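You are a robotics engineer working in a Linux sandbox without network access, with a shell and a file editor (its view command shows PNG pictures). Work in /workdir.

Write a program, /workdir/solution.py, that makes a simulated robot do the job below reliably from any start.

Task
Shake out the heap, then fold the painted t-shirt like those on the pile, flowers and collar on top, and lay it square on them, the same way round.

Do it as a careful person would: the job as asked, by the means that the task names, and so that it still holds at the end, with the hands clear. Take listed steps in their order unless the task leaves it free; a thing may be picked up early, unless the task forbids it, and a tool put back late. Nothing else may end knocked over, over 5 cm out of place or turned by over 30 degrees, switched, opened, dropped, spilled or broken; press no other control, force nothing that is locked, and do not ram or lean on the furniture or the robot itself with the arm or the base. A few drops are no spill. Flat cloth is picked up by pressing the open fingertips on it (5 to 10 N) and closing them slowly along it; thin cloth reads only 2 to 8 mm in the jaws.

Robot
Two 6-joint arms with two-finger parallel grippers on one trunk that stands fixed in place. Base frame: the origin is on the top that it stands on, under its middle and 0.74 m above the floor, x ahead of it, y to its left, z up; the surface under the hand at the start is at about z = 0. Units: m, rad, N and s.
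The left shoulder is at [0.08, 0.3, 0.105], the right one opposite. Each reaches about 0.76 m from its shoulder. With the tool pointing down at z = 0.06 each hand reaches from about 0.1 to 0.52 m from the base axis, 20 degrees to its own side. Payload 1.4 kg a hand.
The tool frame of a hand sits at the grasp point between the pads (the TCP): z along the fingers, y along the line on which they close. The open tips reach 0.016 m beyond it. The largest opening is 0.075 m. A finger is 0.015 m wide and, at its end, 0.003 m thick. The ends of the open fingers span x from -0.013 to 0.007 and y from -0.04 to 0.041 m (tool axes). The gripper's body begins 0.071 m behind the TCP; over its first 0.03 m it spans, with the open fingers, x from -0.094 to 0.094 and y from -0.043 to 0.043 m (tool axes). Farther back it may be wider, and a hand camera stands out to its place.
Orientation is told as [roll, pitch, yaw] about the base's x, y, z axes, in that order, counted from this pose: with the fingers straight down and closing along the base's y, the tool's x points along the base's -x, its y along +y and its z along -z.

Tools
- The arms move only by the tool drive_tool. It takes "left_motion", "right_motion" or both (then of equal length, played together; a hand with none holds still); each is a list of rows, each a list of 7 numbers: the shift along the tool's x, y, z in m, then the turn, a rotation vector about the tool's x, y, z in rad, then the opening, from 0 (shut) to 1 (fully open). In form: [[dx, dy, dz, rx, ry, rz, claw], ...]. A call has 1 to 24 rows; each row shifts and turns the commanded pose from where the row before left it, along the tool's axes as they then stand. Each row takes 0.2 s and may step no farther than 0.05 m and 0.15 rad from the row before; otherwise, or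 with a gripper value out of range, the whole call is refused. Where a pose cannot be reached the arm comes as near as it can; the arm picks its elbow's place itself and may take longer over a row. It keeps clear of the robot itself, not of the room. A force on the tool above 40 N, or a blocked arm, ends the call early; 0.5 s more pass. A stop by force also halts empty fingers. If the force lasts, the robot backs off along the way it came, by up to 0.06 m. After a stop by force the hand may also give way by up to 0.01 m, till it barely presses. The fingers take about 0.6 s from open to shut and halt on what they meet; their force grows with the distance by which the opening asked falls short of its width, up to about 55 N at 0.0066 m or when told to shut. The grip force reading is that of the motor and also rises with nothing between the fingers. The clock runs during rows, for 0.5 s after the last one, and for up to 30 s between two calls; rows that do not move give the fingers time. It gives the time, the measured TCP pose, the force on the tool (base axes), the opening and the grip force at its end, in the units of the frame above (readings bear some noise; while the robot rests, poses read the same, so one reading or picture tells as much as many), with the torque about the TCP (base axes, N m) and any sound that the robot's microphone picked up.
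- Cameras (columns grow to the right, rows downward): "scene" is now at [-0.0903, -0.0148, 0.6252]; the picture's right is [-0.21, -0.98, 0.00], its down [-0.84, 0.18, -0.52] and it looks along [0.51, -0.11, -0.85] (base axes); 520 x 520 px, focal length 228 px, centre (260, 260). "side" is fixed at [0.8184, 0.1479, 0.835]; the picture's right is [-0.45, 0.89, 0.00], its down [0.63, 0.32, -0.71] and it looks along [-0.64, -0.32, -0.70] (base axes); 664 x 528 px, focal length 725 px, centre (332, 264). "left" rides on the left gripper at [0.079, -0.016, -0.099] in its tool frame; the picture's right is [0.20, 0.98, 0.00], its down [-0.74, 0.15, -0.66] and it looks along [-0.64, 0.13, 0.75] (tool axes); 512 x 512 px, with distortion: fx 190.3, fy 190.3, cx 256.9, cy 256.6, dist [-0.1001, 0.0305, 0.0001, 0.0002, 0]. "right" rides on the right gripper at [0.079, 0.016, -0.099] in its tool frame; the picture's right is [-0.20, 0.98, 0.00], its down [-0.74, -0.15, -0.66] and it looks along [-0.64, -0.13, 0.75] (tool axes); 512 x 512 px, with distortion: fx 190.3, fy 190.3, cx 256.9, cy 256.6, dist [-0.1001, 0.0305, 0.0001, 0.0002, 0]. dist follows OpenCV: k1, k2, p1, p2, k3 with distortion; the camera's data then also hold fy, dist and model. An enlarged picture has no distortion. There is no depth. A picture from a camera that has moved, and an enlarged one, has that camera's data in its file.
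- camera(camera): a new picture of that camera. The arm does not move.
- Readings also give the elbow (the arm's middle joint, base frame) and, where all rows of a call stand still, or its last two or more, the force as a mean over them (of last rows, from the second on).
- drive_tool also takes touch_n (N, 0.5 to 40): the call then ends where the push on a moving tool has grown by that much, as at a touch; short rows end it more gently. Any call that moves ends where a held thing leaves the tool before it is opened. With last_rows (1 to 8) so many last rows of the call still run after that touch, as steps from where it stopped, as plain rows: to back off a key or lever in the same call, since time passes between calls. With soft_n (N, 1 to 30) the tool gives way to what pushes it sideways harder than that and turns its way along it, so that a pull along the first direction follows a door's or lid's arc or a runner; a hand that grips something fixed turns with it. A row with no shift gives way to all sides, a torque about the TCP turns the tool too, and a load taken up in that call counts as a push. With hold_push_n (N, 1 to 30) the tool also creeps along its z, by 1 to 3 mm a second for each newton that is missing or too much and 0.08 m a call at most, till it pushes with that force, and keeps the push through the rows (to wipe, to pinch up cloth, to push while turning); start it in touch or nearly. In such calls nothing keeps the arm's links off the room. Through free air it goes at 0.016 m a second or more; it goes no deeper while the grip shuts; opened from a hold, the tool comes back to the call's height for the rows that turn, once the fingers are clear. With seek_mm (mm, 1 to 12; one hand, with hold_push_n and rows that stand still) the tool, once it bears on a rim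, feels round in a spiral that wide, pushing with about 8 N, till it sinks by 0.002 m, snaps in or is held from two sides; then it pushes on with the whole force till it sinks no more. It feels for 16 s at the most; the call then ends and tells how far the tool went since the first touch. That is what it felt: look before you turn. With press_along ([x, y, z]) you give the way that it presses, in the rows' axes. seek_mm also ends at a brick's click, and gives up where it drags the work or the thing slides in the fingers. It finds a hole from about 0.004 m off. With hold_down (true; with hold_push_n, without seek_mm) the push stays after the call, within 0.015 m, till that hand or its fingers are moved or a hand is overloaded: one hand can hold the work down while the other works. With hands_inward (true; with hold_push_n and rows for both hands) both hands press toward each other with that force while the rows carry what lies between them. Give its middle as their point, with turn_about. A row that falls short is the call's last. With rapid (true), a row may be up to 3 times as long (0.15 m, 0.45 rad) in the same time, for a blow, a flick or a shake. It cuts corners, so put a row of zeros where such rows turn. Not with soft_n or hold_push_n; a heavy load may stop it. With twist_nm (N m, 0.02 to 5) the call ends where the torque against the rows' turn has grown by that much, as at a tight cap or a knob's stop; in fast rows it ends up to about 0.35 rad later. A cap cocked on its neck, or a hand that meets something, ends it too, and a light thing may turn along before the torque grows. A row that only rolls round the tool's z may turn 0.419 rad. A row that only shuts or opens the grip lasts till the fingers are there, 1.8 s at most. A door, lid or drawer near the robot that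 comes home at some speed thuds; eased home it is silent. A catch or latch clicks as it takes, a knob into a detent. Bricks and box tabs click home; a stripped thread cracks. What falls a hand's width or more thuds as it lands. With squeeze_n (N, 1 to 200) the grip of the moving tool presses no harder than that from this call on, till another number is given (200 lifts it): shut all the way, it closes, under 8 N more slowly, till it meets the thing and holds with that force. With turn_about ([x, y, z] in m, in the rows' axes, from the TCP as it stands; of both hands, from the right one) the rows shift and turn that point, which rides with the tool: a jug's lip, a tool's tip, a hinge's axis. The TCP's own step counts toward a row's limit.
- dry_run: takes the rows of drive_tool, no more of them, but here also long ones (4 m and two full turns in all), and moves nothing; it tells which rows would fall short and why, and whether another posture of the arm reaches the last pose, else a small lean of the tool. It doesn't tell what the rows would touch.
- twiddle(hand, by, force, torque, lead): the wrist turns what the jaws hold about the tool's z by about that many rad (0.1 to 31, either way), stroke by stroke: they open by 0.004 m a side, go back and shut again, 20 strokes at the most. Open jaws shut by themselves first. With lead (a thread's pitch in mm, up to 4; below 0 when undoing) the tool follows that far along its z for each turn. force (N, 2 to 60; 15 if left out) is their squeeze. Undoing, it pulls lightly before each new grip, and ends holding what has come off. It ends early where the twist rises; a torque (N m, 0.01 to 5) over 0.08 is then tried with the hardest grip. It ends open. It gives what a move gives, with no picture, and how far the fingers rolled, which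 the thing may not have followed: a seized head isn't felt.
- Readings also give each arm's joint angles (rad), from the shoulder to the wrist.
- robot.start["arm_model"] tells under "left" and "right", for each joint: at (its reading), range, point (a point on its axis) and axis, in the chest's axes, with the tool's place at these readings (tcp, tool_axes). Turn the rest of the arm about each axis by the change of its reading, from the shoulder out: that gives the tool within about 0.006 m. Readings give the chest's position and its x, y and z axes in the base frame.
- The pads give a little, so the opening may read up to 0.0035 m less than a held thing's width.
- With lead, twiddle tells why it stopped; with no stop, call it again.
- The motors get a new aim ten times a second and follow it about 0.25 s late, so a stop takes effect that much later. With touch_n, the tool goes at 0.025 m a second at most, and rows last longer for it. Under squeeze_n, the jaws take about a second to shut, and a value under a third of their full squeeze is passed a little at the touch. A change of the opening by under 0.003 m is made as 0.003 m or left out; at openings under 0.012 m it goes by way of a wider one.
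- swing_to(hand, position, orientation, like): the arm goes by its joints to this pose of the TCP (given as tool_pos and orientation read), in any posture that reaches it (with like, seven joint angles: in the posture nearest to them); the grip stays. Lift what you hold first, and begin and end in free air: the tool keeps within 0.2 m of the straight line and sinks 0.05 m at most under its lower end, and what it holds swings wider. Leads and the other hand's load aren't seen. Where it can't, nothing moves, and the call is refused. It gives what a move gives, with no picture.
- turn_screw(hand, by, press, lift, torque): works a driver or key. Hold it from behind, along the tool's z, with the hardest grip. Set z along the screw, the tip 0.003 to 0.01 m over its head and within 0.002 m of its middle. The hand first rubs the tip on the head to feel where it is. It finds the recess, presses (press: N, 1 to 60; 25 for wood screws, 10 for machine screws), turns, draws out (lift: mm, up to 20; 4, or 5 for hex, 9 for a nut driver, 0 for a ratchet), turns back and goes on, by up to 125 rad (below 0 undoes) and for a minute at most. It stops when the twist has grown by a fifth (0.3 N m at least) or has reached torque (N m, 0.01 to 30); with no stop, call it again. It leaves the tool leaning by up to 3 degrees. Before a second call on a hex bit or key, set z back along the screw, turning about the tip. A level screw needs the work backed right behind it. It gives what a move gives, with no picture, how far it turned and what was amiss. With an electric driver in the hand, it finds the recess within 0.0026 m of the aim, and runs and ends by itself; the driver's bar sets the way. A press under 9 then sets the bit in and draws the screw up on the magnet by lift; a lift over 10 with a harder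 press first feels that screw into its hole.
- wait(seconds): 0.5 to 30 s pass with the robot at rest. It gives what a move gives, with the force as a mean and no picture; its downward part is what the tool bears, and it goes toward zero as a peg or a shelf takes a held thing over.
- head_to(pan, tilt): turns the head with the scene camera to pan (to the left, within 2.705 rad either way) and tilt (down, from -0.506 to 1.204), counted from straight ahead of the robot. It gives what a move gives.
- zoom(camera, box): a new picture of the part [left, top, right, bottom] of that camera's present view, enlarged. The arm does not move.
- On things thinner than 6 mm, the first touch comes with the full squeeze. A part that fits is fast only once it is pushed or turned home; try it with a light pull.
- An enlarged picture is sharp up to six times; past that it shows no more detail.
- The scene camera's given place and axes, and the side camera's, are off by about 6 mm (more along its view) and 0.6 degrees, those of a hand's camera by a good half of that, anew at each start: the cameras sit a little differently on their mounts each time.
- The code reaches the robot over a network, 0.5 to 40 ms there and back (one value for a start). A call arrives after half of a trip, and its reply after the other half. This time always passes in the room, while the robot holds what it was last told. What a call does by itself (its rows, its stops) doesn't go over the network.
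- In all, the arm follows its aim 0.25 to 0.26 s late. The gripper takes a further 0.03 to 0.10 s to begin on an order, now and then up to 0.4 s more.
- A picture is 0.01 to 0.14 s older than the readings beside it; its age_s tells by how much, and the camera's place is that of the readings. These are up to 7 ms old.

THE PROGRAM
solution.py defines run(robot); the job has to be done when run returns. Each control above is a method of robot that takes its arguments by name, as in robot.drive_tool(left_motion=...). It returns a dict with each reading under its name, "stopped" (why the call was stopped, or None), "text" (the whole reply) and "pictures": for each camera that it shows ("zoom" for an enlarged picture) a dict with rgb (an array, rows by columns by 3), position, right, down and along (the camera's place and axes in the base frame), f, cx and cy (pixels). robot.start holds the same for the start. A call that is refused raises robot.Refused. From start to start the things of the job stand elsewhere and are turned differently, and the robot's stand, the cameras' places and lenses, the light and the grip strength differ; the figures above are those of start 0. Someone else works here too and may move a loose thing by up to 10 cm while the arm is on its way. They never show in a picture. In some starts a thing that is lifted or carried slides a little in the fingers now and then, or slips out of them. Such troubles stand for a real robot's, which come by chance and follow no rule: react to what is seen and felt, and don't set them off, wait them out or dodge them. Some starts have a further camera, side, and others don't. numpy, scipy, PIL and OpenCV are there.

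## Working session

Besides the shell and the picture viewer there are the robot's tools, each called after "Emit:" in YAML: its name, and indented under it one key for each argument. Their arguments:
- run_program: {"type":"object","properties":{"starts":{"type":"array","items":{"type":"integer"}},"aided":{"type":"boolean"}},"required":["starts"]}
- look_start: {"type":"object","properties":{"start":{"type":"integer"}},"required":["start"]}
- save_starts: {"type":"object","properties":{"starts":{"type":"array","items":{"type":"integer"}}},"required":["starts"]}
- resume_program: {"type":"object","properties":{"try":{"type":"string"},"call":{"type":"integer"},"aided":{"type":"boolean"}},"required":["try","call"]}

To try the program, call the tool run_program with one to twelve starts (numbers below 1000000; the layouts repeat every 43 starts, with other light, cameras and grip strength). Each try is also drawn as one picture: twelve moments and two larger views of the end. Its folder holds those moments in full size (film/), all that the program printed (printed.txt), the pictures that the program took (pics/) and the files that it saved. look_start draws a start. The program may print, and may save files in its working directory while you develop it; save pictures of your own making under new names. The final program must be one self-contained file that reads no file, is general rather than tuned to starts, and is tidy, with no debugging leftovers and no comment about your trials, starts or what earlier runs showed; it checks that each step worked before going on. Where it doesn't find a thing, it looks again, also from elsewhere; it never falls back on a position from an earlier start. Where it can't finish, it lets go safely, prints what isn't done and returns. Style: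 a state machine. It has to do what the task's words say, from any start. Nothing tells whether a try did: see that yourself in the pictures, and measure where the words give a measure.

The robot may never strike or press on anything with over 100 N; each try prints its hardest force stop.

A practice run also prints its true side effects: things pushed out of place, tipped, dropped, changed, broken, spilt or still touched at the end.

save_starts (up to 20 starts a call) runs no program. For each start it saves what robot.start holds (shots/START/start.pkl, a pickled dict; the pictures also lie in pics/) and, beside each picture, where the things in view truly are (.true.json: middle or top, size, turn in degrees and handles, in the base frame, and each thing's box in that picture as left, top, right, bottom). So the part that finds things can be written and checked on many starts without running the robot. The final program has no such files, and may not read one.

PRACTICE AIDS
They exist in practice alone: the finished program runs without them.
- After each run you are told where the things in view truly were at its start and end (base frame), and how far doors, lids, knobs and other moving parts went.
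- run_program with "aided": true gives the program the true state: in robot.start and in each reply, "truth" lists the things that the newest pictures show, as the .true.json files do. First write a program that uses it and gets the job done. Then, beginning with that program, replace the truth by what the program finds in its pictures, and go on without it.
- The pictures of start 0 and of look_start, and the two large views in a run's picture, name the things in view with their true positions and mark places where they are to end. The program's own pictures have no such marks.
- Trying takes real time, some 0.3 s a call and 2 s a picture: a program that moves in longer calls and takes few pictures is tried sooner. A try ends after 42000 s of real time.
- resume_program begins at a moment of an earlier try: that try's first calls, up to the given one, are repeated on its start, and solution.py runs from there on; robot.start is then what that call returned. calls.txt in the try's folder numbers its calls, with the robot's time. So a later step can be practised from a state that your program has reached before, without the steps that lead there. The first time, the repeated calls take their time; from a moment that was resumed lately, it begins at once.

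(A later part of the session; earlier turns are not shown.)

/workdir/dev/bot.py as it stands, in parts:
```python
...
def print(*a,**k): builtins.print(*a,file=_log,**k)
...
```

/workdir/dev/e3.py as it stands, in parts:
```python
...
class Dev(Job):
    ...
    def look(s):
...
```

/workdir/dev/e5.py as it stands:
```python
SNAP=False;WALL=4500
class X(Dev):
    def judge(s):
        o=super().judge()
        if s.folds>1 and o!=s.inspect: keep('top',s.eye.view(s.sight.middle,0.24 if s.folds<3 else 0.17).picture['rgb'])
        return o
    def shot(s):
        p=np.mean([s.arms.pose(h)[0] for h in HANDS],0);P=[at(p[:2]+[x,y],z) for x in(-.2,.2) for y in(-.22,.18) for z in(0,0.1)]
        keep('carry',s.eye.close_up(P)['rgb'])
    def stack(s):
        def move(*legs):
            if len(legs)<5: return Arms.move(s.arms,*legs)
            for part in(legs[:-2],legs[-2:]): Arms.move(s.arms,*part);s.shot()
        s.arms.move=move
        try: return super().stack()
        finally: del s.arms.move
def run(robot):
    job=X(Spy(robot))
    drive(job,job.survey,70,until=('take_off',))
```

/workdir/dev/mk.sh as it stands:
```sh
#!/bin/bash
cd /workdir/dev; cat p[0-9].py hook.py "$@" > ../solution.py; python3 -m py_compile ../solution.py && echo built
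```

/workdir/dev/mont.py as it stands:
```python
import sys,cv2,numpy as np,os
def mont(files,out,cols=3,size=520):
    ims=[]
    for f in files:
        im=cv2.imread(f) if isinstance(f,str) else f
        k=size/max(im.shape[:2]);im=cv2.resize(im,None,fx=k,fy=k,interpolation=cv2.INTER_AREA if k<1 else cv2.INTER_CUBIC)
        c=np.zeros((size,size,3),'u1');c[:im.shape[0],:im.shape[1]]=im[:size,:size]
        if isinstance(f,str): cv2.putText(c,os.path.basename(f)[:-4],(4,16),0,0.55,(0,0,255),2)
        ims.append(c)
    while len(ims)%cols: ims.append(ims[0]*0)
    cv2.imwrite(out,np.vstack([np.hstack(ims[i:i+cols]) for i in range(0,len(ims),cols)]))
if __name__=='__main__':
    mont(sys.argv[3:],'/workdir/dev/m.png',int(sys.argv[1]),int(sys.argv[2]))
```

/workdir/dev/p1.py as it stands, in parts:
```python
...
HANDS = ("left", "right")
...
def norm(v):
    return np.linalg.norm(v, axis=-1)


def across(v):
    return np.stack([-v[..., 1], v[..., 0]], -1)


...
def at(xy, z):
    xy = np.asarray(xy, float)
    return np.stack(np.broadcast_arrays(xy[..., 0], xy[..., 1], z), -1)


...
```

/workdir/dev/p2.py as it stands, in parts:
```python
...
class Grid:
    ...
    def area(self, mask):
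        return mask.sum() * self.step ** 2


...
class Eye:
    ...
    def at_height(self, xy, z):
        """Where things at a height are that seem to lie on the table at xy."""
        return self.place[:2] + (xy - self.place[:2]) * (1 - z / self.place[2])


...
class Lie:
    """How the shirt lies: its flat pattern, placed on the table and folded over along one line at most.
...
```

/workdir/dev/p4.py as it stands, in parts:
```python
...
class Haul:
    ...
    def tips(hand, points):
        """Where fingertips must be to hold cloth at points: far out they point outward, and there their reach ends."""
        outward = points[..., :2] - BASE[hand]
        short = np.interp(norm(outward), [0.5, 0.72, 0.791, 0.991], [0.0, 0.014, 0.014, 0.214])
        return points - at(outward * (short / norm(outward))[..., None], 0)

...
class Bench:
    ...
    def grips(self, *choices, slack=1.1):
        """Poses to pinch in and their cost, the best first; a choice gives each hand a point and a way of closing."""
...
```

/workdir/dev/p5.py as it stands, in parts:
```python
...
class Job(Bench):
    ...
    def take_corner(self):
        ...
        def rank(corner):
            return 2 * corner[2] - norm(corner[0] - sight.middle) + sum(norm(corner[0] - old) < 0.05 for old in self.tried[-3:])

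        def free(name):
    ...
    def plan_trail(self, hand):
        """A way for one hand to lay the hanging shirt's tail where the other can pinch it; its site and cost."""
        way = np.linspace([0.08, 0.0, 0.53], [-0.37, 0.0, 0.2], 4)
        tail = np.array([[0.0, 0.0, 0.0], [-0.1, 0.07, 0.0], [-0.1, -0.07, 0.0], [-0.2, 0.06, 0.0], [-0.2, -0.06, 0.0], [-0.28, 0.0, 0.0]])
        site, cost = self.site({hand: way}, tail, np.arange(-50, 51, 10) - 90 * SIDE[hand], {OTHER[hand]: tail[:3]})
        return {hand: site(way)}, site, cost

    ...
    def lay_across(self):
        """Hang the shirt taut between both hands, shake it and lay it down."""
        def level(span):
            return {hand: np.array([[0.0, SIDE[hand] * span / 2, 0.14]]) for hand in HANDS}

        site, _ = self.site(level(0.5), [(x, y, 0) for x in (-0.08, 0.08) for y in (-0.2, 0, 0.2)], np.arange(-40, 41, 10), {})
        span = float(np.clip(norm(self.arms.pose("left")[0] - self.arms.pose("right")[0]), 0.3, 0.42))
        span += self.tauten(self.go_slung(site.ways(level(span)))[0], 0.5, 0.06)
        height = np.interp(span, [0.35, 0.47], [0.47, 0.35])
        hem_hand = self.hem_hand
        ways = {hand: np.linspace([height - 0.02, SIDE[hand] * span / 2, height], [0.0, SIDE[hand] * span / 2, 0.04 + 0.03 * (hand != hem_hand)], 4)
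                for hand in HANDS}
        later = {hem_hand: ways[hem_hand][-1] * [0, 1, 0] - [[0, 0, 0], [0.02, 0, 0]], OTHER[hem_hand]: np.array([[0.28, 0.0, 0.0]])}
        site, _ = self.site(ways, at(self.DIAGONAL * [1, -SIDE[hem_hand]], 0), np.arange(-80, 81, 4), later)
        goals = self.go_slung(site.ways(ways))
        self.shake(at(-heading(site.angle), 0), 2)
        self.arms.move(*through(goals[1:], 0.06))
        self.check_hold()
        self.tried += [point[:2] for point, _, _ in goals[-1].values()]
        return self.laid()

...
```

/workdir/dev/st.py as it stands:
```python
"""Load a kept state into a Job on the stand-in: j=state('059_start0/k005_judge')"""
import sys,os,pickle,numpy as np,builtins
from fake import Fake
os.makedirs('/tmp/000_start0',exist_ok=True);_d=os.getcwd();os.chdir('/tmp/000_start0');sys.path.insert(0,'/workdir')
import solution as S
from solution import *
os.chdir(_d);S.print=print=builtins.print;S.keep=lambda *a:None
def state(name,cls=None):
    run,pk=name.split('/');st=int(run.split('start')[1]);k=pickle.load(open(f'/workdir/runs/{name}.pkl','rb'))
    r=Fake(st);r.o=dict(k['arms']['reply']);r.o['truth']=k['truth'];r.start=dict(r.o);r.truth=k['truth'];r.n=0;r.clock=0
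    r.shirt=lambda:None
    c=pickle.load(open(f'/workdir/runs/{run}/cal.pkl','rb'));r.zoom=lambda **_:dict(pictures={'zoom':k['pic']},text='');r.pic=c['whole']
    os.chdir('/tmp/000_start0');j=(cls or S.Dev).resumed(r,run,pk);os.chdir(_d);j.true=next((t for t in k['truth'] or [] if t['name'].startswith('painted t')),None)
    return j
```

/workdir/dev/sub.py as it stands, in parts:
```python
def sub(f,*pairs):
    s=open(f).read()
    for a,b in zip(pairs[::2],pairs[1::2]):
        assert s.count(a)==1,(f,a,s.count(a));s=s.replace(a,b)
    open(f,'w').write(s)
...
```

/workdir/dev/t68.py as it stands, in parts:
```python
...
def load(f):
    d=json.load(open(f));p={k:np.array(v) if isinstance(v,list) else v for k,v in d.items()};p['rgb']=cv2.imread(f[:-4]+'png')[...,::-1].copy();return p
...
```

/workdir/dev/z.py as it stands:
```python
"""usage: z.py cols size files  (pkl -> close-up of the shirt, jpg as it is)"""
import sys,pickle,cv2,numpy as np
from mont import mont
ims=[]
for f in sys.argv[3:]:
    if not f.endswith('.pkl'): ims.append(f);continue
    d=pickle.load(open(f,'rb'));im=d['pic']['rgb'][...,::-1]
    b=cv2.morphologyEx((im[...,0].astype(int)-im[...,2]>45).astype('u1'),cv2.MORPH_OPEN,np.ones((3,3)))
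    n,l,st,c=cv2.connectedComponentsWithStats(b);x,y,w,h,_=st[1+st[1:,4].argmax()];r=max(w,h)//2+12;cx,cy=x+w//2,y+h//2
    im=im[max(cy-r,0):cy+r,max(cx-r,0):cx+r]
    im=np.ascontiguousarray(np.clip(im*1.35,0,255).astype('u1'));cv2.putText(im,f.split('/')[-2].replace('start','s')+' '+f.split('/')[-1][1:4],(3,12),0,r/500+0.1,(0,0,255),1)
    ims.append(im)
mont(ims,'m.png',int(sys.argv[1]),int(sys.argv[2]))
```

```bash
cd /workdir/dev; cat > t72.py <<'E'
"""statistics of shake-out rounds"""
import re,sys,glob,numpy as np
from numpy import array
rows=[]
for f in sorted(glob.glob('../runs/08[89]_*/log.txt')+glob.glob('../runs/09[1789]_*/log.txt')+glob.glob('../runs/1*/log.txt')):
    ev=[];st=None
    for l in open(f):
        if l.startswith('STATE'): st=l.split()[1];ev.append(('S',st))
        elif l.startswith('TRUTH'):
            m=re.match(r'TRUTH (\[\[.*\]\]) (\[.*\]) (\S+)',l);ev.append(('T',np.array(eval(m[1])),np.array(eval(m[2]))))
        elif l.startswith('PINCH'): ev.append(('P',st,{h:v[0] for h,v in eval(l[6:]).items()}))
        elif l.startswith('LOOK judge'):
            m=re.match(r'LOOK judge (\S*) area (\S+) pile .* (\S+)$',l);ev.append(('J',float(m[1] or 99),float(m[2]),float(m[3])))
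        elif l.startswith('SPAN'): ev.append(('W',st,float(l.split()[1])))
        elif l.startswith('KEEP') and 'judge' in l: ev.append(('K',l.split()[1][:4]))
    T=None;cur=None;first=True;last=None;held=[]
    def kind(p,T):
        d=np.linalg.norm(T[1][:,:2]-p,axis=1)+(T[1][:,2]>0.08);i=d.argmin()
        return ('H0','H1','C0','C1')[i] if d[i]<(0.045 if i<2 else 0.075) else 'n' if np.linalg.norm(T[2][:2]-p)<0.07 else '-'
    for e in ev:
        if e[0]=='T': T=e
        if e[0]=='K': K=e[1]
        if e[0]=='P' and e[1]=='take_corner':
            (h,p),=e[2].items();cur=dict(f=f[8:-8]+'/'+K,first=first,before=last,hand=h[0],a=kind(p,T),b='?',span=0,hem='r' if np.cos(np.radians(ang))<0 else 'l');first=False;cur['again']=cur['a'] in held
        if e[0]=='P' and e[1]=='shake_out' and cur: (h,p),=e[2].items();cur['b']=kind(p,T)
        if e[0]=='W' and e[1]=='lay_across' and cur: cur['span']=e[2]
        if e[0]=='P' and e[1] in('spread','rehang'):
            held=[]
            if rows and rows[-1].get('open'): rows[-1]['then']=e[1]
        if e[0]=='P' and rows: rows[-1]['open']=False
        if e[0]=='J':
            last=e[1];ang=e[3]
            if cur and cur['span']: cur.update(after=e[1],area=e[2],open=True,then='');rows.append(cur);held=[x for x in(cur['a'],cur['b']) if x!='-']
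            cur=None
    if rows and rows[-1].get('open'): rows[-1]['then']='end';rows[-1]['open']=False
if len(sys.argv)>1:
  for r in rows: print(r['f'],r['before'],'HEMHAND' if r['hand']==r['hem'] else 'other  ',r['hand'],r['a'],r['b'],'again' if r['again'] else '     ',r['span'],r['after'],r['area'],r['then'])
from collections import Counter,defaultdict
for key in (lambda r:('first' if r['first'] else 'later',),lambda r:(r['a'][0],r['b'][0],r['hand']==r['hem']),lambda r:(r['a'][0],r['hand']==r['hem']),lambda r:(r['first'],r['a'][0],r['again']),lambda r:(r['hand'],r['hem'])):
    g=defaultdict(list)
    for r in rows: g[key(r)].append(r)
    for k,v in sorted(g.items()): print(k,len(v),'known',sum(r['after']<7.5 for r in v),dict(Counter(r['then'] for r in v)))
    print()
E
python3 t72.py v
```

```text
088_start11/k001 99.0 other   l C1 C0       0.42 11.3 0.051 
088_start11/k003 11.3 other   l H0 C0       0.5 2.0 0.093 
088_start11/k005 2.0 other   l C1 C0       0.491 2.0 0.109 rehang
088_start11/k009 7.6 other   l H1 C1       0.5 6.4 0.081 
088_start11/k011 6.4 other   l C0 C1       0.487 2.3 0.108 end
088_start16/k001 99.0 other   l C0 H0       0.433 7.6 0.076 
088_start16/k003 7.6 other   l C0 - again 0.45 6.0 0.084 
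088_start16/k005 6.0 other   l - C0       0.475 11.3 0.057 
088_start16/k007 11.3 other   l C1 C0       0.491 2.7 0.103 rehang
088_start18/k001 99.0 other   l C1 C0       0.439 11.2 0.062 
088_start18/k003 11.2 other   l H0 C0       0.408 2.5 0.098 
088_start18/k005 2.5 other   l - H0       0.448 12.7 0.057 
088_start18/k007 12.7 other   l - C0       0.448 9.5 0.071 
088_start18/k009 9.5 other   l H0 C0       0.5 2.6 0.098 
088_start18/k011 2.6 other   l C1 C0       0.442 10.9 0.065 end
088_start2/k001 99.0 other   l C1 C0       0.3 11.1 0.05 
088_start2/k003 11.1 other   l C0 C1 again 0.5 6.6 0.054 
088_start2/k005 6.6 other   l C0 H0 again 0.5 4.2 0.063 rehang
088_start2/k008 6.0 other   l - H0       0.5 2.5 0.058 spread
088_start2/k011 14.9 other   l C0 H0       0.5 8.2 0.054 end
088_start23/k001 99.0 HEMHAND r C1 H1       0.488 1.1 0.054 
088_start23/k008 5.4 HEMHAND r C1 C0       0.5 2.1 0.064 
088_start23/k014 10.7 HEMHAND r n H1       0.451 10.9 0.064 end
088_start9/k001 99.0 other   l C1 C0       0.425 3.0 0.107 rehang
089_start0/k001 99.0 other   l n H0       0.439 10.6 0.068 
089_start0/k003 10.6 other   l C0 H0       0.5 1.9 0.095 spread
089_start0/k015 6.0 HEMHAND r H0 C0       0.441 13.1 0.059 
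089_start0/k017 13.1 other   l C1 C0       0.471 99.0 0.049 end
089_start10/k001 99.0 other   l C0 H0       0.42 12.8 0.066 
089_start10/k003 12.8 other   l n H0       0.416 8.4 0.076 
089_start11/k001 99.0 other   l C1 C0       0.462 4.3 0.105 rehang
089_start11/k005 6.1 HEMHAND r n H0       0.491 7.2 0.063 
089_start11/k007 7.2 HEMHAND r H1 C1       0.5 3.3 0.079 rehang
089_start11/k013 13.9 other   l H1 C1       0.466 6.0 0.08 spread
089_start12/k001 99.0 other   l n H0       0.425 2.8 0.092 spread
089_start12/k012 99.0 other   l C1 H1       0.472 4.9 0.097 
089_start12/k014 4.9 HEMHAND r C0 H0       0.486 16.3 0.05 
089_start12/k016 16.3 other   l H1 n       0.488 5.5 0.077 
089_start12/k018 5.5 HEMHAND r C1 H1       0.491 3.1 0.092 end
089_start14/k001 99.0 other   l H1 n       0.478 8.6 0.076 
089_start14/k003 8.6 other   l - C0       0.419 9.7 0.072 
089_start14/k005 9.7 other   l C0 H0 again 0.447 13.8 0.064 
089_start14/k007 13.8 other   l C1 C0       0.426 4.6 0.092 rehang
089_start18/k001 99.0 other   l C1 C0       0.4 8.7 0.073 
089_start18/k003 8.7 other   l H0 C0       0.5 1.7 0.099 spread
089_start18/k010 99.0 other   l - C1       0.33 11.0 0.066 
089_start18/k013 11.0 other   l H1 C1       0.5 1.7 0.109 spread
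089_start19/k003 99.0 other   l C0 C1       0.5 3.1 0.106 rehang
089_start19/k016 3.6 HEMHAND r H0 C0       0.5 2.1 0.094 end
089_start2/k001 99.0 other   l C1 H1       0.472 4.7 0.106 spread
089_start21/k001 99.0 other   l C1 C0       0.261 13.0 0.062 
089_start21/k003 13.0 other   l - C1       0.439 8.2 0.088 rehang
089_start21/k006 9.6 HEMHAND r C1 C0       0.485 3.1 0.1 rehang
089_start23/k001 99.0 HEMHAND r C1 C0       0.464 3.1 0.099 rehang
089_start23/k009 99.0 HEMHAND r - H0       0.347 9.4 0.066 
089_start23/k012 9.4 HEMHAND r C1 H1       0.5 3.7 0.09 
089_start23/k014 3.7 HEMHAND r C0 H0       0.5 4.5 0.093 spread
089_start3/k001 99.0 other   l H1 n       0.465 9.4 0.069 
089_start3/k003 9.4 other   l C1 C0       0.484 1.7 0.109 rehang
089_start3/k008 1.7 HEMHAND r H1 C1       0.5 3.5 0.096 spread
089_start3/k020 99.0 other   l - H0       0.283 13.3 0.053 
089_start3/k023 13.3 other   l C1 H1       0.5 2.3 0.094 end
089_start4/k001 99.0 other   l C0 C1       0.322 12.8 0.063 
089_start4/k003 12.8 other   l H1 C1       0.5 3.5 0.094 spread
089_start4/k007 7.8 HEMHAND r C1 C0       0.499 9.5 0.069 
089_start4/k009 9.5 other   l H0 C0       0.5 2.3 0.097 
089_start4/k011 2.3 HEMHAND r C0 H0 again 0.5 3.5 0.088 
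089_start4/k013 3.5 HEMHAND r C1 H1       0.48 10.3 0.087 end
091_start1/k001 99.0 other   l n H1       0.426 13.3 0.062 
091_start1/k003 13.3 other   l C0 H0       0.5 1.8 0.102 spread
091_start13/k001 99.0 other   l H1 C0       0.445 4.3 0.103 
091_start13/k003 4.3 other   l C1 H1       0.487 5.0 0.084 rehang
091_start13/k007 10.1 other   l H1 C1       0.474 5.3 0.08 end
091_start16/k001 99.0 other   l C0 -       0.438 3.5 0.089 
091_start16/k003 3.5 other   l C1 H1       0.475 5.9 0.078 rehang
091_start17/k001 99.0 HEMHAND r H1 C1       0.427 4.8 0.071 
091_start17/k003 4.8 HEMHAND r H1 n again 0.445 13.7 0.052 
091_start17/k005 13.7 HEMHAND r C0 H0       0.5 12.8 0.059 
091_start17/k007 12.8 HEMHAND r C0 H0 again 0.5 7.7 0.077 end
091_start20/k001 99.0 HEMHAND r C0 H1       0.4 11.1 0.074 
091_start20/k003 11.1 HEMHAND r H0 C0       0.488 11.9 0.052 
091_start20/k005 11.9 HEMHAND r C1 H1       0.495 5.5 0.085 
091_start20/k010 5.5 other   l C0 H0       0.5 14.2 0.052 end
091_start22/k001 99.0 other   l C1 C0       0.461 3.0 0.11 
091_start22/k003 3.0 other   l C1 C0 again 0.46 3.3 0.104 rehang
091_start24/k001 99.0 other   l C0 H0       0.452 4.3 0.085 spread
091_start24/k004 9.9 other   l n -       0.424 10.2 0.062 
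091_start24/k007 10.2 other   l C1 H1       0.476 4.4 0.084 end
091_start5/k001 99.0 other   l C0 H1       0.445 4.6 0.082 
091_start5/k003 4.6 other   l H1 C1 again 0.5 2.0 0.095 spread
091_start6/k001 99.0 other   l n H0       0.426 8.7 0.078 
091_start6/k003 8.7 other   l C0 H0       0.5 8.5 0.076 
091_start7/k001 99.0 other   l C1 C0       0.479 1.8 0.11 rehang
091_start7/k005 6.0 other   l C1 H1       0.5 1.7 0.097 spread
091_start8/k003 99.0 other   l C1 n       0.393 99.0 0.047 
091_start8/k006 99.0 other   l H0 n       0.447 14.2 0.055 
091_start8/k008 14.2 other   l - C1       0.426 5.8 0.096 end
091_start9/k001 99.0 other   l C1 C0       0.409 4.8 0.094 
091_start9/k003 4.8 HEMHAND r H1 C1       0.5 3.3 0.09 spread
097_start17/k001 99.0 HEMHAND r H1 n       0.438 7.3 0.071 
097_start17/k003 7.3 HEMHAND r C1 C0       0.449 2.3 0.099 rehang
097_start19/k005 99.0 other   l C0 C1       0.419 10.9 0.059 
097_start19/k007 10.9 other   l C1 C0 again 0.489 99.0 0.047 
097_start19/k009 99.0 other   l H1 n       0.497 4.9 0.08 
097_start19/k011 4.9 other   l H0 C0       0.5 10.5 0.069 
097_start19/k013 10.5 other   l C1 C0       0.5 2.0 0.109 rehang
097_start2/k001 99.0 other   l C1 n       0.263 99.0 0.033 
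097_start2/k003 99.0 other   l C0 -       0.478 2.1 0.101 spread
097_start24/k001 99.0 other   l C0 H0       0.46 4.0 0.084 rehang
097_start24/k004 3.6 HEMHAND r H0 C0       0.5 2.3 0.091 spread
097_start29/k001 99.0 other   l H1 n       0.475 8.5 0.076 
097_start29/k003 8.5 other   l - C1       0.487 13.3 0.063 
097_start29/k005 13.3 other   l - n       0.404 13.0 0.058 
097_start29/k007 13.0 other   l - H1       0.254 11.1 0.064 
097_start29/k009 11.1 other   l C0 H0       0.5 1.6 0.095 spread
097_start4/k001 99.0 other   l C0 H1       0.431 4.6 0.095 spread
097_start8/k001 99.0 other   l C0 H0       0.44 3.2 0.088 spread
098_start0/k001 99.0 other   l n H0       0.436 8.8 0.072 
098_start0/k003 8.8 other   l C0 H0       0.5 3.0 0.098 spread
098_start1/k001 99.0 other   l n H1       0.434 9.9 0.063 
098_start1/k003 9.9 other   l H1 C0 again 0.5 11.3 0.062 
098_start1/k005 11.3 other   l C1 n       0.495 2.9 0.088 
098_start1/k007 2.9 HEMHAND r H1 n       0.396 11.0 0.072 
098_start1/k009 11.0 other   l H0 n       0.483 11.3 0.052 
098_start1/k011 11.3 other   l H0 C0 again 0.451 8.8 0.07 end
098_start11/k001 99.0 other   l C1 H1       0.427 8.3 0.079 
098_start11/k003 8.3 other   l C0 H0       0.5 5.9 0.079 end
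098_start16/k001 99.0 other   l C0 H0       0.437 9.3 0.071 
098_start16/k003 9.3 other   l H1 C1       0.461 4.2 0.081 spread
098_start16/k006 10.8 other   l H1 C1       0.464 11.2 0.068 
098_start16/k008 11.2 other   l - H1       0.425 13.6 0.058 
098_start16/k010 13.6 other   l C1 H1       0.497 4.0 0.084 spread
098_start18/k001 99.0 other   l C1 C0       0.434 4.2 0.101 
098_start18/k003 4.2 HEMHAND r H0 C0       0.5 2.3 0.102 spread
098_start3/k001 99.0 other   l H1 C0       0.444 6.5 0.109 
098_start3/k003 6.5 other   l C1 H1       0.443 8.2 0.076 
098_start3/k005 8.2 other   l C0 -       0.395 6.0 0.079 spread
098_start3/k008 7.3 other   l n H1       0.449 9.2 0.071 
098_start3/k010 9.2 other   l H0 C0       0.5 3.6 0.091 end
098_start32/k001 99.0 other   l n H0       0.408 12.5 0.051 
098_start32/k003 12.5 other   l H0 C0 again 0.49 2.4 0.092 spread
098_start32/k006 8.6 other   l C1 H1       0.473 3.0 0.092 spread
098_start7/k001 99.0 other   l C1 C0       0.491 6.6 0.094 rehang
098_start7/k005 4.0 HEMHAND r H0 C0       0.5 10.7 0.068 
098_start7/k007 10.7 other   l C0 H0 again 0.5 12.5 0.065 
098_start7/k009 12.5 other   l C0 H0 again 0.5 11.5 0.061 end
('first',) 42 known 21 {'': 31, 'rehang': 6, 'spread': 5}
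('later',) 104 known 60 {'': 50, 'rehang': 14, 'end': 18, 'spread': 22}

('-', 'C', False) 7 known 1 {'': 5, 'rehang': 1, 'end': 1}
('-', 'H', False) 5 known 1 {'': 4, 'spread': 1}
('-', 'H', True) 1 known 0 {'': 1}
('-', 'n', False) 1 known 0 {'': 1}
('C', '-', False) 4 known 4 {'': 2, 'spread': 2}
('C', 'C', False) 26 known 16 {'': 12, 'rehang': 11, 'end': 3}
('C', 'C', True) 5 known 4 {'': 2, 'rehang': 3}
('C', 'H', False) 31 known 20 {'': 10, 'rehang': 4, 'end': 6, 'spread': 11}
('C', 'H', True) 11 known 6 {'': 7, 'end': 3, 'spread': 1}
('C', 'n', False) 3 known 1 {'': 3}
('H', 'C', False) 20 known 16 {'': 10, 'spread': 7, 'end': 3}
('H', 'C', True) 10 known 7 {'': 4, 'rehang': 1, 'end': 1, 'spread': 4}
('H', 'n', False) 7 known 2 {'': 7}
('H', 'n', True) 3 known 1 {'': 3}
('n', '-', False) 1 known 0 {'': 1}
('n', 'H', False) 9 known 1 {'': 8, 'spread': 1}
('n', 'H', True) 2 known 1 {'end': 1, '': 1}

('-', False) 13 known 2 {'': 10, 'spread': 1, 'rehang': 1, 'end': 1}
('-', True) 1 known 0 {'': 1}
('C', False) 64 known 41 {'': 27, 'rehang': 15, 'end': 9, 'spread': 13}
('C', True) 16 known 10 {'': 9, 'end': 3, 'rehang': 3, 'spread': 1}
('H', False) 27 known 18 {'': 17, 'spread': 7, 'end': 3}
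('H', True) 13 known 8 {'': 7, 'rehang': 1, 'end': 1, 'spread': 4}
('n', False) 10 known 1 {'': 9, 'spread': 1}
('n', True) 2 known 1 {'end': 1, '': 1}

(False, '-', False) 14 known 2 {'': 11, 'spread': 1, 'rehang': 1, 'end': 1}
(False, 'C', False) 42 known 30 {'rehang': 10, 'end': 10, '': 12, 'spread': 10}
(False, 'C', True) 10 known 5 {'': 6, 'rehang': 2, 'end': 2}
(False, 'H', False) 28 known 20 {'': 15, 'rehang': 1, 'spread': 9, 'end': 3}
(False, 'H', True) 5 known 2 {'': 2, 'spread': 2, 'end': 1}
(False, 'n', False) 5 known 1 {'end': 1, '': 4}
(True, 'C', False) 28 known 16 {'': 18, 'rehang': 6, 'spread': 4}
(True, 'H', False) 7 known 4 {'': 7}
(True, 'n', False) 7 known 1 {'': 6, 'spread': 1}

('l', 'r') 114 known 62 {'': 63, 'rehang': 16, 'end': 13, 'spread': 22}
('r', 'r') 32 known 19 {'': 18, 'end': 5, 'rehang': 4, 'spread': 5}
```

```bash
cd /workdir/dev; ./mk.sh e3.py e5.py; cat > t73.py <<'E'
"""corner candidates with truth"""
from st import *
for n in sys.argv[1:]:
    j=state(n+'_judge');S.print=lambda *a,**k:None;j.state='x';s=j.look();T=np.array(j.true['own_corners'])[:,:2]
    pl={h:round(j.plan_trail(h)[2]+j.room.hemmed_in[h],1) for h in HANDS}
    print('==',n,pl)
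    for p,i,sh in sorted(s.corners,key=lambda c:2*c[2]-norm(c[0]-s.middle)):
        q=at(j.eye.at_height(p,0.015)+0.025*i,0);d=norm(T-p);k=d.argmin()
        print('  ',p.round(2),'share',round(sh,2),'far',norm(p-s.middle).round(2),'rank',round(2*sh-norm(p-s.middle),2),['H0','H1','C0','C1'][k],d[k].round(2),'neck',norm(p-j.true['neck'][:2]).round(2),[round(j.grips({h:(q,across(i))})[0][1],1) for h in HANDS])
E
python3 t73.py 098_start7/k007 098_start7/k009 098_start1/k003 098_start1/k011 091_start17/k007 088_start2/k003 089_start14/k005 097_start19/k007 097_start29/k003 097_start29/k005 097_start29/k007 098_start16/k008
```

```text
built
== 098_start7/k007 {'left': np.float64(0.0), 'right': np.float64(1.1)}
   [ 0.22 -0.23] share 0.17 far 0.29 rank 0.05 H0 0.0 neck 0.46 [np.float64(0.7), np.float64(0.2)]
   [0.18 0.28] share 0.3 far 0.24 rank 0.36 C0 0.07 neck 0.09 [np.float64(0.3), np.float64(8.0)]
   [0.26 0.27] share 0.35 far 0.21 rank 0.48 C0 0.01 neck 0.04 [np.float64(0.0), np.float64(4.9)]
   [0.42 0.01] share 0.33 far 0.16 rank 0.5 C1 0.01 neck 0.27 [np.float64(0.0), np.float64(0.1)]
   [0.3  0.21] share 0.36 far 0.16 rank 0.57 C0 0.08 neck 0.05 [np.float64(0.1), np.float64(1.7)]
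== 098_start7/k009 {'left': np.float64(0.0), 'right': np.float64(1.1)}
   [ 0.24 -0.2 ] share 0.2 far 0.28 rank 0.12 H0 0.0 neck 0.46 [np.float64(0.3), np.float64(0.2)]
   [0.26 0.32] share 0.3 far 0.24 rank 0.37 C0 0.01 neck 0.06 [np.float64(0.0), np.float64(28.9)]
   [0.19 0.31] share 0.34 far 0.24 rank 0.44 C0 0.06 neck 0.07 [np.float64(0.2), np.float64(25.2)]
   [0.39 0.04] share 0.38 far 0.14 rank 0.62 C1 0.02 neck 0.27 [np.float64(0.0), np.float64(0.1)]
== 098_start1/k003 {'left': np.float64(0.0), 'right': np.float64(1.0)}
   [ 0.34 -0.18] share 0.3 far 0.23 rank 0.38 H0 0.04 neck 0.44 [np.float64(0.7), np.float64(0.1)]
   [ 0.34 -0.08] share 0.32 far 0.16 rank 0.48 H1 0.06 neck 0.37 [np.float64(0.1), np.float64(0.0)]
   [ 0.26 -0.22] share 0.36 far 0.23 rank 0.5 H0 0.05 neck 0.42 [np.float64(0.7), np.float64(0.1)]
   [0.09 0.18] share 0.38 far 0.2 rank 0.56 C0 0.12 neck 0.06 [np.float64(2.3), np.float64(2.6)]
   [0.04 0.14] share 0.4 far 0.21 rank 0.58 C1 0.16 neck 0.0 [np.float64(0.1), np.float64(0.4)]
   [0.23 0.15] share 0.38 far 0.16 rank 0.59 C0 0.02 neck 0.19 [np.float64(0.1), np.float64(0.3)]
== 098_start1/k011 {'left': np.float64(0.0), 'right': np.float64(1.0)}
   [ 0.34 -0.29] share 0.19 far 0.24 rank 0.14 C0 0.18 neck 0.08 [np.float64(4.5), np.float64(0.2)]
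   [0.11 0.14] share 0.32 far 0.25 rank 0.39 H0 0.02 neck 0.41 [np.float64(0.0), np.float64(0.3)]
   [0.15 0.13] share 0.36 far 0.22 rank 0.51 H0 0.03 neck 0.38 [np.float64(0.1), np.float64(0.1)]
   [ 0.37 -0.19] share 0.42 far 0.17 rank 0.67 C0 0.09 neck 0.07 [np.float64(1.5), np.float64(0.1)]
   [0.34 0.02] share 0.4 far 0.12 rank 0.69 C1 0.01 neck 0.24 [np.float64(0.2), np.float64(0.0)]
== 091_start17/k007 {'left': np.float64(0.0), 'right': np.float64(0.0)}
   [ 0.3  -0.35] share 0.23 far 0.27 rank 0.2 C0 0.01 neck 0.16 [np.float64(7.4), np.float64(0.0)]
   [0.1  0.12] share 0.24 far 0.24 rank 0.24 H0 0.01 neck 0.35 [np.float64(0.0), np.float64(0.3)]
   [0.3  0.08] share 0.32 far 0.18 rank 0.47 C1 0.01 neck 0.27 [np.float64(0.1), np.float64(0.0)]
   [0.21 0.06] share 0.35 far 0.14 rank 0.55 C1 0.09 neck 0.26 [np.float64(0.0), np.float64(0.1)]
   [ 0.31 -0.15] share 0.42 far 0.11 rank 0.73 H1 0.13 neck 0.06 [np.float64(0.1), np.float64(0.1)]
== 088_start2/k003 {'left': np.float64(0.0), 'right': np.float64(1.1)}
   [ 0.16 -0.16] share 0.28 far 0.17 rank 0.39 H0 0.14 neck 0.02 [np.float64(0.5), np.float64(0.0)]
   [ 0.36 -0.08] share 0.3 far 0.16 rank 0.45 C0 0.01 neck 0.21 [np.float64(0.1), np.float64(0.0)]
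   [0.29 0.11] share 0.34 far 0.14 rank 0.54 C1 0.07 neck 0.28 [np.float64(0.1), np.float64(0.0)]
   [0.09 0.03] share 0.36 far 0.13 rank 0.6 H0 0.07 neck 0.18 [np.float64(0.4), np.float64(0.3)]
   [0.32 0.  ] share 0.37 far 0.1 rank 0.63 H1 0.05 neck 0.21 [np.float64(0.1), np.float64(0.0)]
   [0.11 0.11] share 0.42 far 0.15 rank 0.69 C1 0.11 neck 0.26 [np.float64(0.0), np.float64(0.2)]
== 089_start14/k005 {'left': np.float64(0.0), 'right': np.float64(1.1)}
   [ 0.27 -0.22] share 0.34 far 0.24 rank 0.43 C0 0.08 neck 0.17 [np.float64(1.7), np.float64(0.3)]
   [ 0.2  -0.19] share 0.34 far 0.2 rank 0.47 C0 0.01 neck 0.17 [np.float64(1.8), np.float64(0.1)]
   [0.24 0.19] share 0.33 far 0.17 rank 0.49 C1 0.01 neck 0.27 [np.float64(0.0), np.float64(0.3)]
   [ 0.34 -0.12] share 0.37 far 0.18 rank 0.55 C0 0.16 neck 0.05 [np.float64(0.4), np.float64(0.0)]
   [0.08 0.19] share 0.41 far 0.22 rank 0.59 H0 0.03 neck 0.36 [np.float64(20.6), np.float64(23.0)]
   [0.07 0.18] share 0.41 far 0.22 rank 0.59 H0 0.04 neck 0.36 [np.float64(17.0), np.float64(18.1)]
   [ 0.35 -0.01] share 0.39 far 0.13 rank 0.64 H1 0.17 neck 0.06 [np.float64(0.1), np.float64(0.0)]
   [0.16 0.2 ] share 0.41 far 0.19 rank 0.64 H0 0.05 neck 0.32 [np.float64(0.1), np.float64(1.2)]
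   [0.31 0.11] share 0.39 far 0.13 rank 0.65 H1 0.08 neck 0.18 [np.float64(0.1), np.float64(0.0)]
== 097_start19/k007 {'left': np.float64(0.0), 'right': np.float64(1.0)}
   [0.15 0.16] share 0.2 far 0.26 rank 0.14 C0 0.0 neck 0.2 [np.float64(0.0), np.float64(0.3)]
   [ 0.33 -0.25] share 0.34 far 0.19 rank 0.49 C1 0.09 neck 0.27 [np.float64(1.5), np.float64(0.1)]
   [ 0.42 -0.2 ] share 0.38 far 0.19 rank 0.56 C1 0.02 neck 0.25 [np.float64(2.7), np.float64(0.3)]
   [0.33 0.07] share 0.4 far 0.13 rank 0.67 H1 0.04 neck 0.05 [np.float64(0.1), np.float64(0.0)]
== 097_start29/k003 {'left': np.float64(0.0), 'right': np.float64(1.0)}
   [ 0.59 -0.34] share 0.24 far 0.27 rank 0.21 C0 0.2 neck 0.06 [np.float64(555.6), np.float64(0.3)]
   [ 0.34 -0.03] share 0.33 far 0.14 rank 0.52 H0 0.14 neck 0.34 [np.float64(0.1), np.float64(0.0)]
   [ 0.48 -0.03] share 0.35 far 0.17 rank 0.53 C1 0.01 neck 0.27 [np.float64(0.9), np.float64(0.1)]
   [ 0.16 -0.17] share 0.38 far 0.22 rank 0.53 H1 0.06 neck 0.41 [np.float64(0.5), np.float64(0.1)]
   [ 0.18 -0.2 ] share 0.39 far 0.21 rank 0.58 H1 0.06 neck 0.39 [np.float64(2.9), np.float64(0.1)]
   [ 0.23 -0.06] share 0.41 far 0.19 rank 0.62 H0 0.03 neck 0.4 [np.float64(0.0), np.float64(0.1)]
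== 097_start29/k005 {'left': np.float64(0.0), 'right': np.float64(1.0)}
   [ 0.12 -0.08] share 0.24 far 0.26 rank 0.21 H0 0.09 neck 0.4 [np.float64(0.5), np.float64(0.3)]
   [ 0.55 -0.35] share 0.26 far 0.25 rank 0.28 C1 0.11 neck 0.12 [np.float64(533.9), np.float64(0.0)]
   [ 0.35 -0.04] share 0.3 far 0.15 rank 0.46 C0 0.13 neck 0.25 [np.float64(0.1), np.float64(0.0)]
   [ 0.13 -0.15] share 0.38 far 0.23 rank 0.53 H0 0.09 neck 0.37 [np.float64(0.4), np.float64(0.0)]
   [ 0.44 -0.12] share 0.36 far 0.11 rank 0.62 C0 0.01 neck 0.13 [np.float64(4.8), np.float64(0.1)]
== 097_start29/k007 {'left': np.float64(0.0), 'right': np.float64(1.0)}
   [ 0.09 -0.12] share 0.24 far 0.24 rank 0.23 H1 0.07 neck 0.37 [np.float64(1.2), np.float64(0.5)]
   [ 0.45 -0.36] share 0.34 far 0.2 rank 0.47 C1 0.16 neck 0.08 [np.float64(359.1), np.float64(0.1)]
   [ 0.35 -0.09] share 0.33 far 0.12 rank 0.53 C0 0.12 neck 0.21 [np.float64(0.3), np.float64(0.0)]
   [ 0.1  -0.17] share 0.38 far 0.22 rank 0.54 H1 0.07 neck 0.34 [np.float64(0.8), np.float64(0.3)]
   [ 0.49 -0.23] share 0.36 far 0.17 rank 0.55 C0 0.08 neck 0.09 [np.float64(57.4), np.float64(0.0)]
   [ 0.47 -0.3 ] share 0.42 far 0.18 rank 0.66 C1 0.12 neck 0.06 [np.float64(333.5), np.float64(0.0)]
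== 098_start16/k008 {'left': np.float64(0.0), 'right': np.float64(1.0)}
   [0.12 0.17] share 0.25 far 0.22 rank 0.28 H1 0.04 neck 0.39 [np.float64(0.3), np.float64(0.8)]
   [ 0.28 -0.25] share 0.33 far 0.23 rank 0.42 C1 0.11 neck 0.1 [np.float64(1.5), np.float64(0.1)]
   [ 0.37 -0.15] share 0.37 far 0.19 rank 0.54 C1 0.02 neck 0.04 [np.float64(0.8), np.float64(0.0)]
   [0.25 0.12] share 0.37 far 0.16 rank 0.59 H0 0.0 neck 0.29 [np.float64(0.1), np.float64(0.1)]
```

```bash
cd /workdir/dev; cat > t74.py <<'E'
"""corner features after lay_across"""
from st import *
import re,glob
out=[]
for f in sorted(glob.glob('../runs/08[89]_*/log.txt')+glob.glob('../runs/09[1789]_*/log.txt')):
    st=None;tips=[];prev=None
    for l in open(f):
        if l.startswith('STATE'):
            prev,st=st,l.split()[1]
            if st=='lay_across': tips=[]
        elif l.startswith('  [lag') and st=='lay_across':
            m=re.findall(r'\[([^\[\]]*)\]',l.split('tip')[1]);tips.append([[float(x) for x in a.split()] for a in m])
        elif l.startswith('KEEP') and 'judge' in l and prev=='lay_across':
            n=f[8:-8]+'/'+l.split()[1]
            try: j=state(n)
            except Exception as e: print(n,e);continue
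            S.print=lambda *a,**k:None;j.state='x';s=j.look()
            if not j.true: continue
            T=np.array(j.true['own_corners'])[:,:2];held=np.array(tips[-2])[:,:2];C=[]
            for p,i,sh in s.corners:
                q=at(j.eye.at_height(p,0.015)+0.025*i,0);d=norm(T-p)
                C.append(dict(p=p,i=i,sh=sh,far=norm(p-s.middle),hem=d[:2].min(),cuff=d[2:].min(),cost=[j.grips({h:(q,across(i))})[0][1] for h in HANDS]))
            out.append(dict(n=n,held=held,C=C,mis=Lie(s).misfit,area=j.grid.area(s.mask)))
pickle.dump(out,open('corners.pkl','wb'));print(len(out))
E
time python3 t74.py
cat > t75.py <<'E'
import pickle,numpy as np
D=pickle.load(open('corners.pkl','rb'));N=np.linalg.norm
def off(c,d):
    a,b=d['held'];e=(b-a)/N(b-a);return abs((c['p']-a)@[-e[1],e[0]])
def near(c,d): return N(d['held']-c['p'],axis=1).min()
R={'old':lambda c,d:2*c['sh']-c['far']+(near(c,d)<0.05)}
for r in(0.1,0.15,0.2): R[f'r{r}']=lambda c,d,r=r:2*c['sh']-c['far']+(near(c,d)<r)
for k in(1,2,4,8):
    R[f'off{k}']=lambda c,d,k=k:2*c['sh']-c['far']-k*off(c,d)+(near(c,d)<0.05)
    R[f'near{k}']=lambda c,d,k=k:2*c['sh']-c['far']-k*min(near(c,d),0.25)
    R[f'nearb{k}']=lambda c,d,k=k:2*c['sh']-c['far']-k*min(near(c,d),0.25)+(near(c,d)<0.05)
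for sel,name in((lambda d:d['mis']>0.0075,'unknown'),(lambda d:d['mis']<=0.0075,'known')):
  print(name)
  for k,f in R.items():
    ch=[min([c for c in d['C'] if c['cost'][0]<5] or d['C'],key=lambda c:f(c,d)) for d in D if sel(d)]
    print(' ',k,len(ch),'cuff',sum(c['cuff']<0.035 for c in ch),'hem',sum(c['hem']<0.035<=c['cuff'] for c in ch))
E
python3 t75.py
```

```text
169
unknown
  old 68 cuff 31 hem 12
  r0.1 68 cuff 36 hem 13
  r0.15 68 cuff 31 hem 19
  r0.2 68 cuff 29 hem 19
  off1 68 cuff 35 hem 16
  near1 68 cuff 23 hem 23
  nearb1 68 cuff 32 hem 16
  off2 68 cuff 37 hem 18
  near2 68 cuff 34 hem 19
  nearb2 68 cuff 36 hem 18
  off4 68 cuff 37 hem 19
  near4 68 cuff 31 hem 20
  nearb4 68 cuff 31 hem 20
  off8 68 cuff 34 hem 20
  near8 68 cuff 33 hem 19
  nearb8 68 cuff 33 hem 19
known
  old 101 cuff 52 hem 29
  r0.1 101 cuff 61 hem 26
  r0.15 101 cuff 59 hem 29
  r0.2 101 cuff 56 hem 31
  off1 101 cuff 55 hem 32
  near1 101 cuff 52 hem 38
  nearb1 101 cuff 54 hem 32
  off2 101 cuff 58 hem 31
  near2 101 cuff 58 hem 32
  nearb2 101 cuff 56 hem 31
  off4 101 cuff 59 hem 30
  near4 101 cuff 56 hem 32
  nearb4 101 cuff 55 hem 32
  off8 101 cuff 58 hem 30
  near8 101 cuff 53 hem 32
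  nearb8 101 cuff 53 hem 32
real	7m31.831s
user	6m33.158s
sys	0m31.986s
```

```bash
cd /workdir/dev; cat sub.py; python3 - <<'E'
from sub import *
sub('p5.py','''            return 2 * corner[2] - norm(corner[0] - sight.middle) + sum(norm(corner[0] - old) < 0.05 for old in self.tried[-3:])
''','''            new = min([0.25] + [norm(corner[0] - old) for old in self.tried[-3:]])
            return 2 * corner[2] - norm(corner[0] - sight.middle) - 2 * new + (new < 0.08)
''')
sub('p5.py','''        self.tried += [point[:2] for point, _, _ in goals[-1].values()]''','''        self.tried = [point[:2] for point, _, _ in goals[-1].values()]''')
E
ls ../runs/098_start0/k0* ../runs/098_start32/k0* | grep jpg | tr '\n' ' '; python3 z.py 6 330 ../runs/098_start0/k0*{top,carry,inspect,relief}.jpg ../runs/098_start32/k0*{top,carry,inspect,relief}.jpg
```

```text
def sub(f,*pairs):
    s=open(f).read()
    for a,b in zip(pairs[::2],pairs[1::2]):
        assert s.count(a)==1,(f,a,s.count(a));s=s.replace(a,b)
    open(f,'w').write(s)
def cut(f,a,b,new):
    s=open(f).read();i=s.index(a);k=s.index(b,i) if b else len(s)
    open(f,'w').write(s[:i]+new+s[k:])
../runs/098_start0/k001_judge.jpg ../runs/098_start0/k002_shake_out.jpg ../runs/098_start0/k003_judge.jpg ../runs/098_start0/k004_shake_out.jpg ../runs/098_start0/k005_judge.jpg ../runs/098_start0/k006_judge.jpg ../runs/098_start0/k007_judge.jpg ../runs/098_start0/k008_judge.jpg ../runs/098_start0/k009_top.jpg ../runs/098_start0/k010_judge.jpg ../runs/098_start0/k011_top.jpg ../runs/098_start0/k012_carry.jpg ../runs/098_start0/k013_carry.jpg ../runs/098_start0/k014_inspect.jpg ../runs/098_start0/k015_relief.jpg ../runs/098_start32/k001_judge.jpg ../runs/098_start32/k002_shake_out.jpg ../runs/098_start32/k003_judge.jpg ../runs/098_start32/k004_shake_out.jpg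 ../runs/098_start32/k005_judge.jpg ../runs/098_start32/k006_judge.jpg ../runs/098_start32/k007_shake_out.jpg ../runs/098_start32/k008_judge.jpg ../runs/098_start32/k009_judge.jpg ../runs/098_start32/k010_judge.jpg ../runs/098_start32/k011_top.jpg ../runs/098_start32/k012_judge.jpg ../runs/098_start32/k013_top.jpg ../runs/098_start32/k014_carry.jpg ../runs/098_start32/k015_carry.jpg ../runs/098_start32/k016_inspect.jpg ../runs/098_start32/k017_relief.jpg 
```

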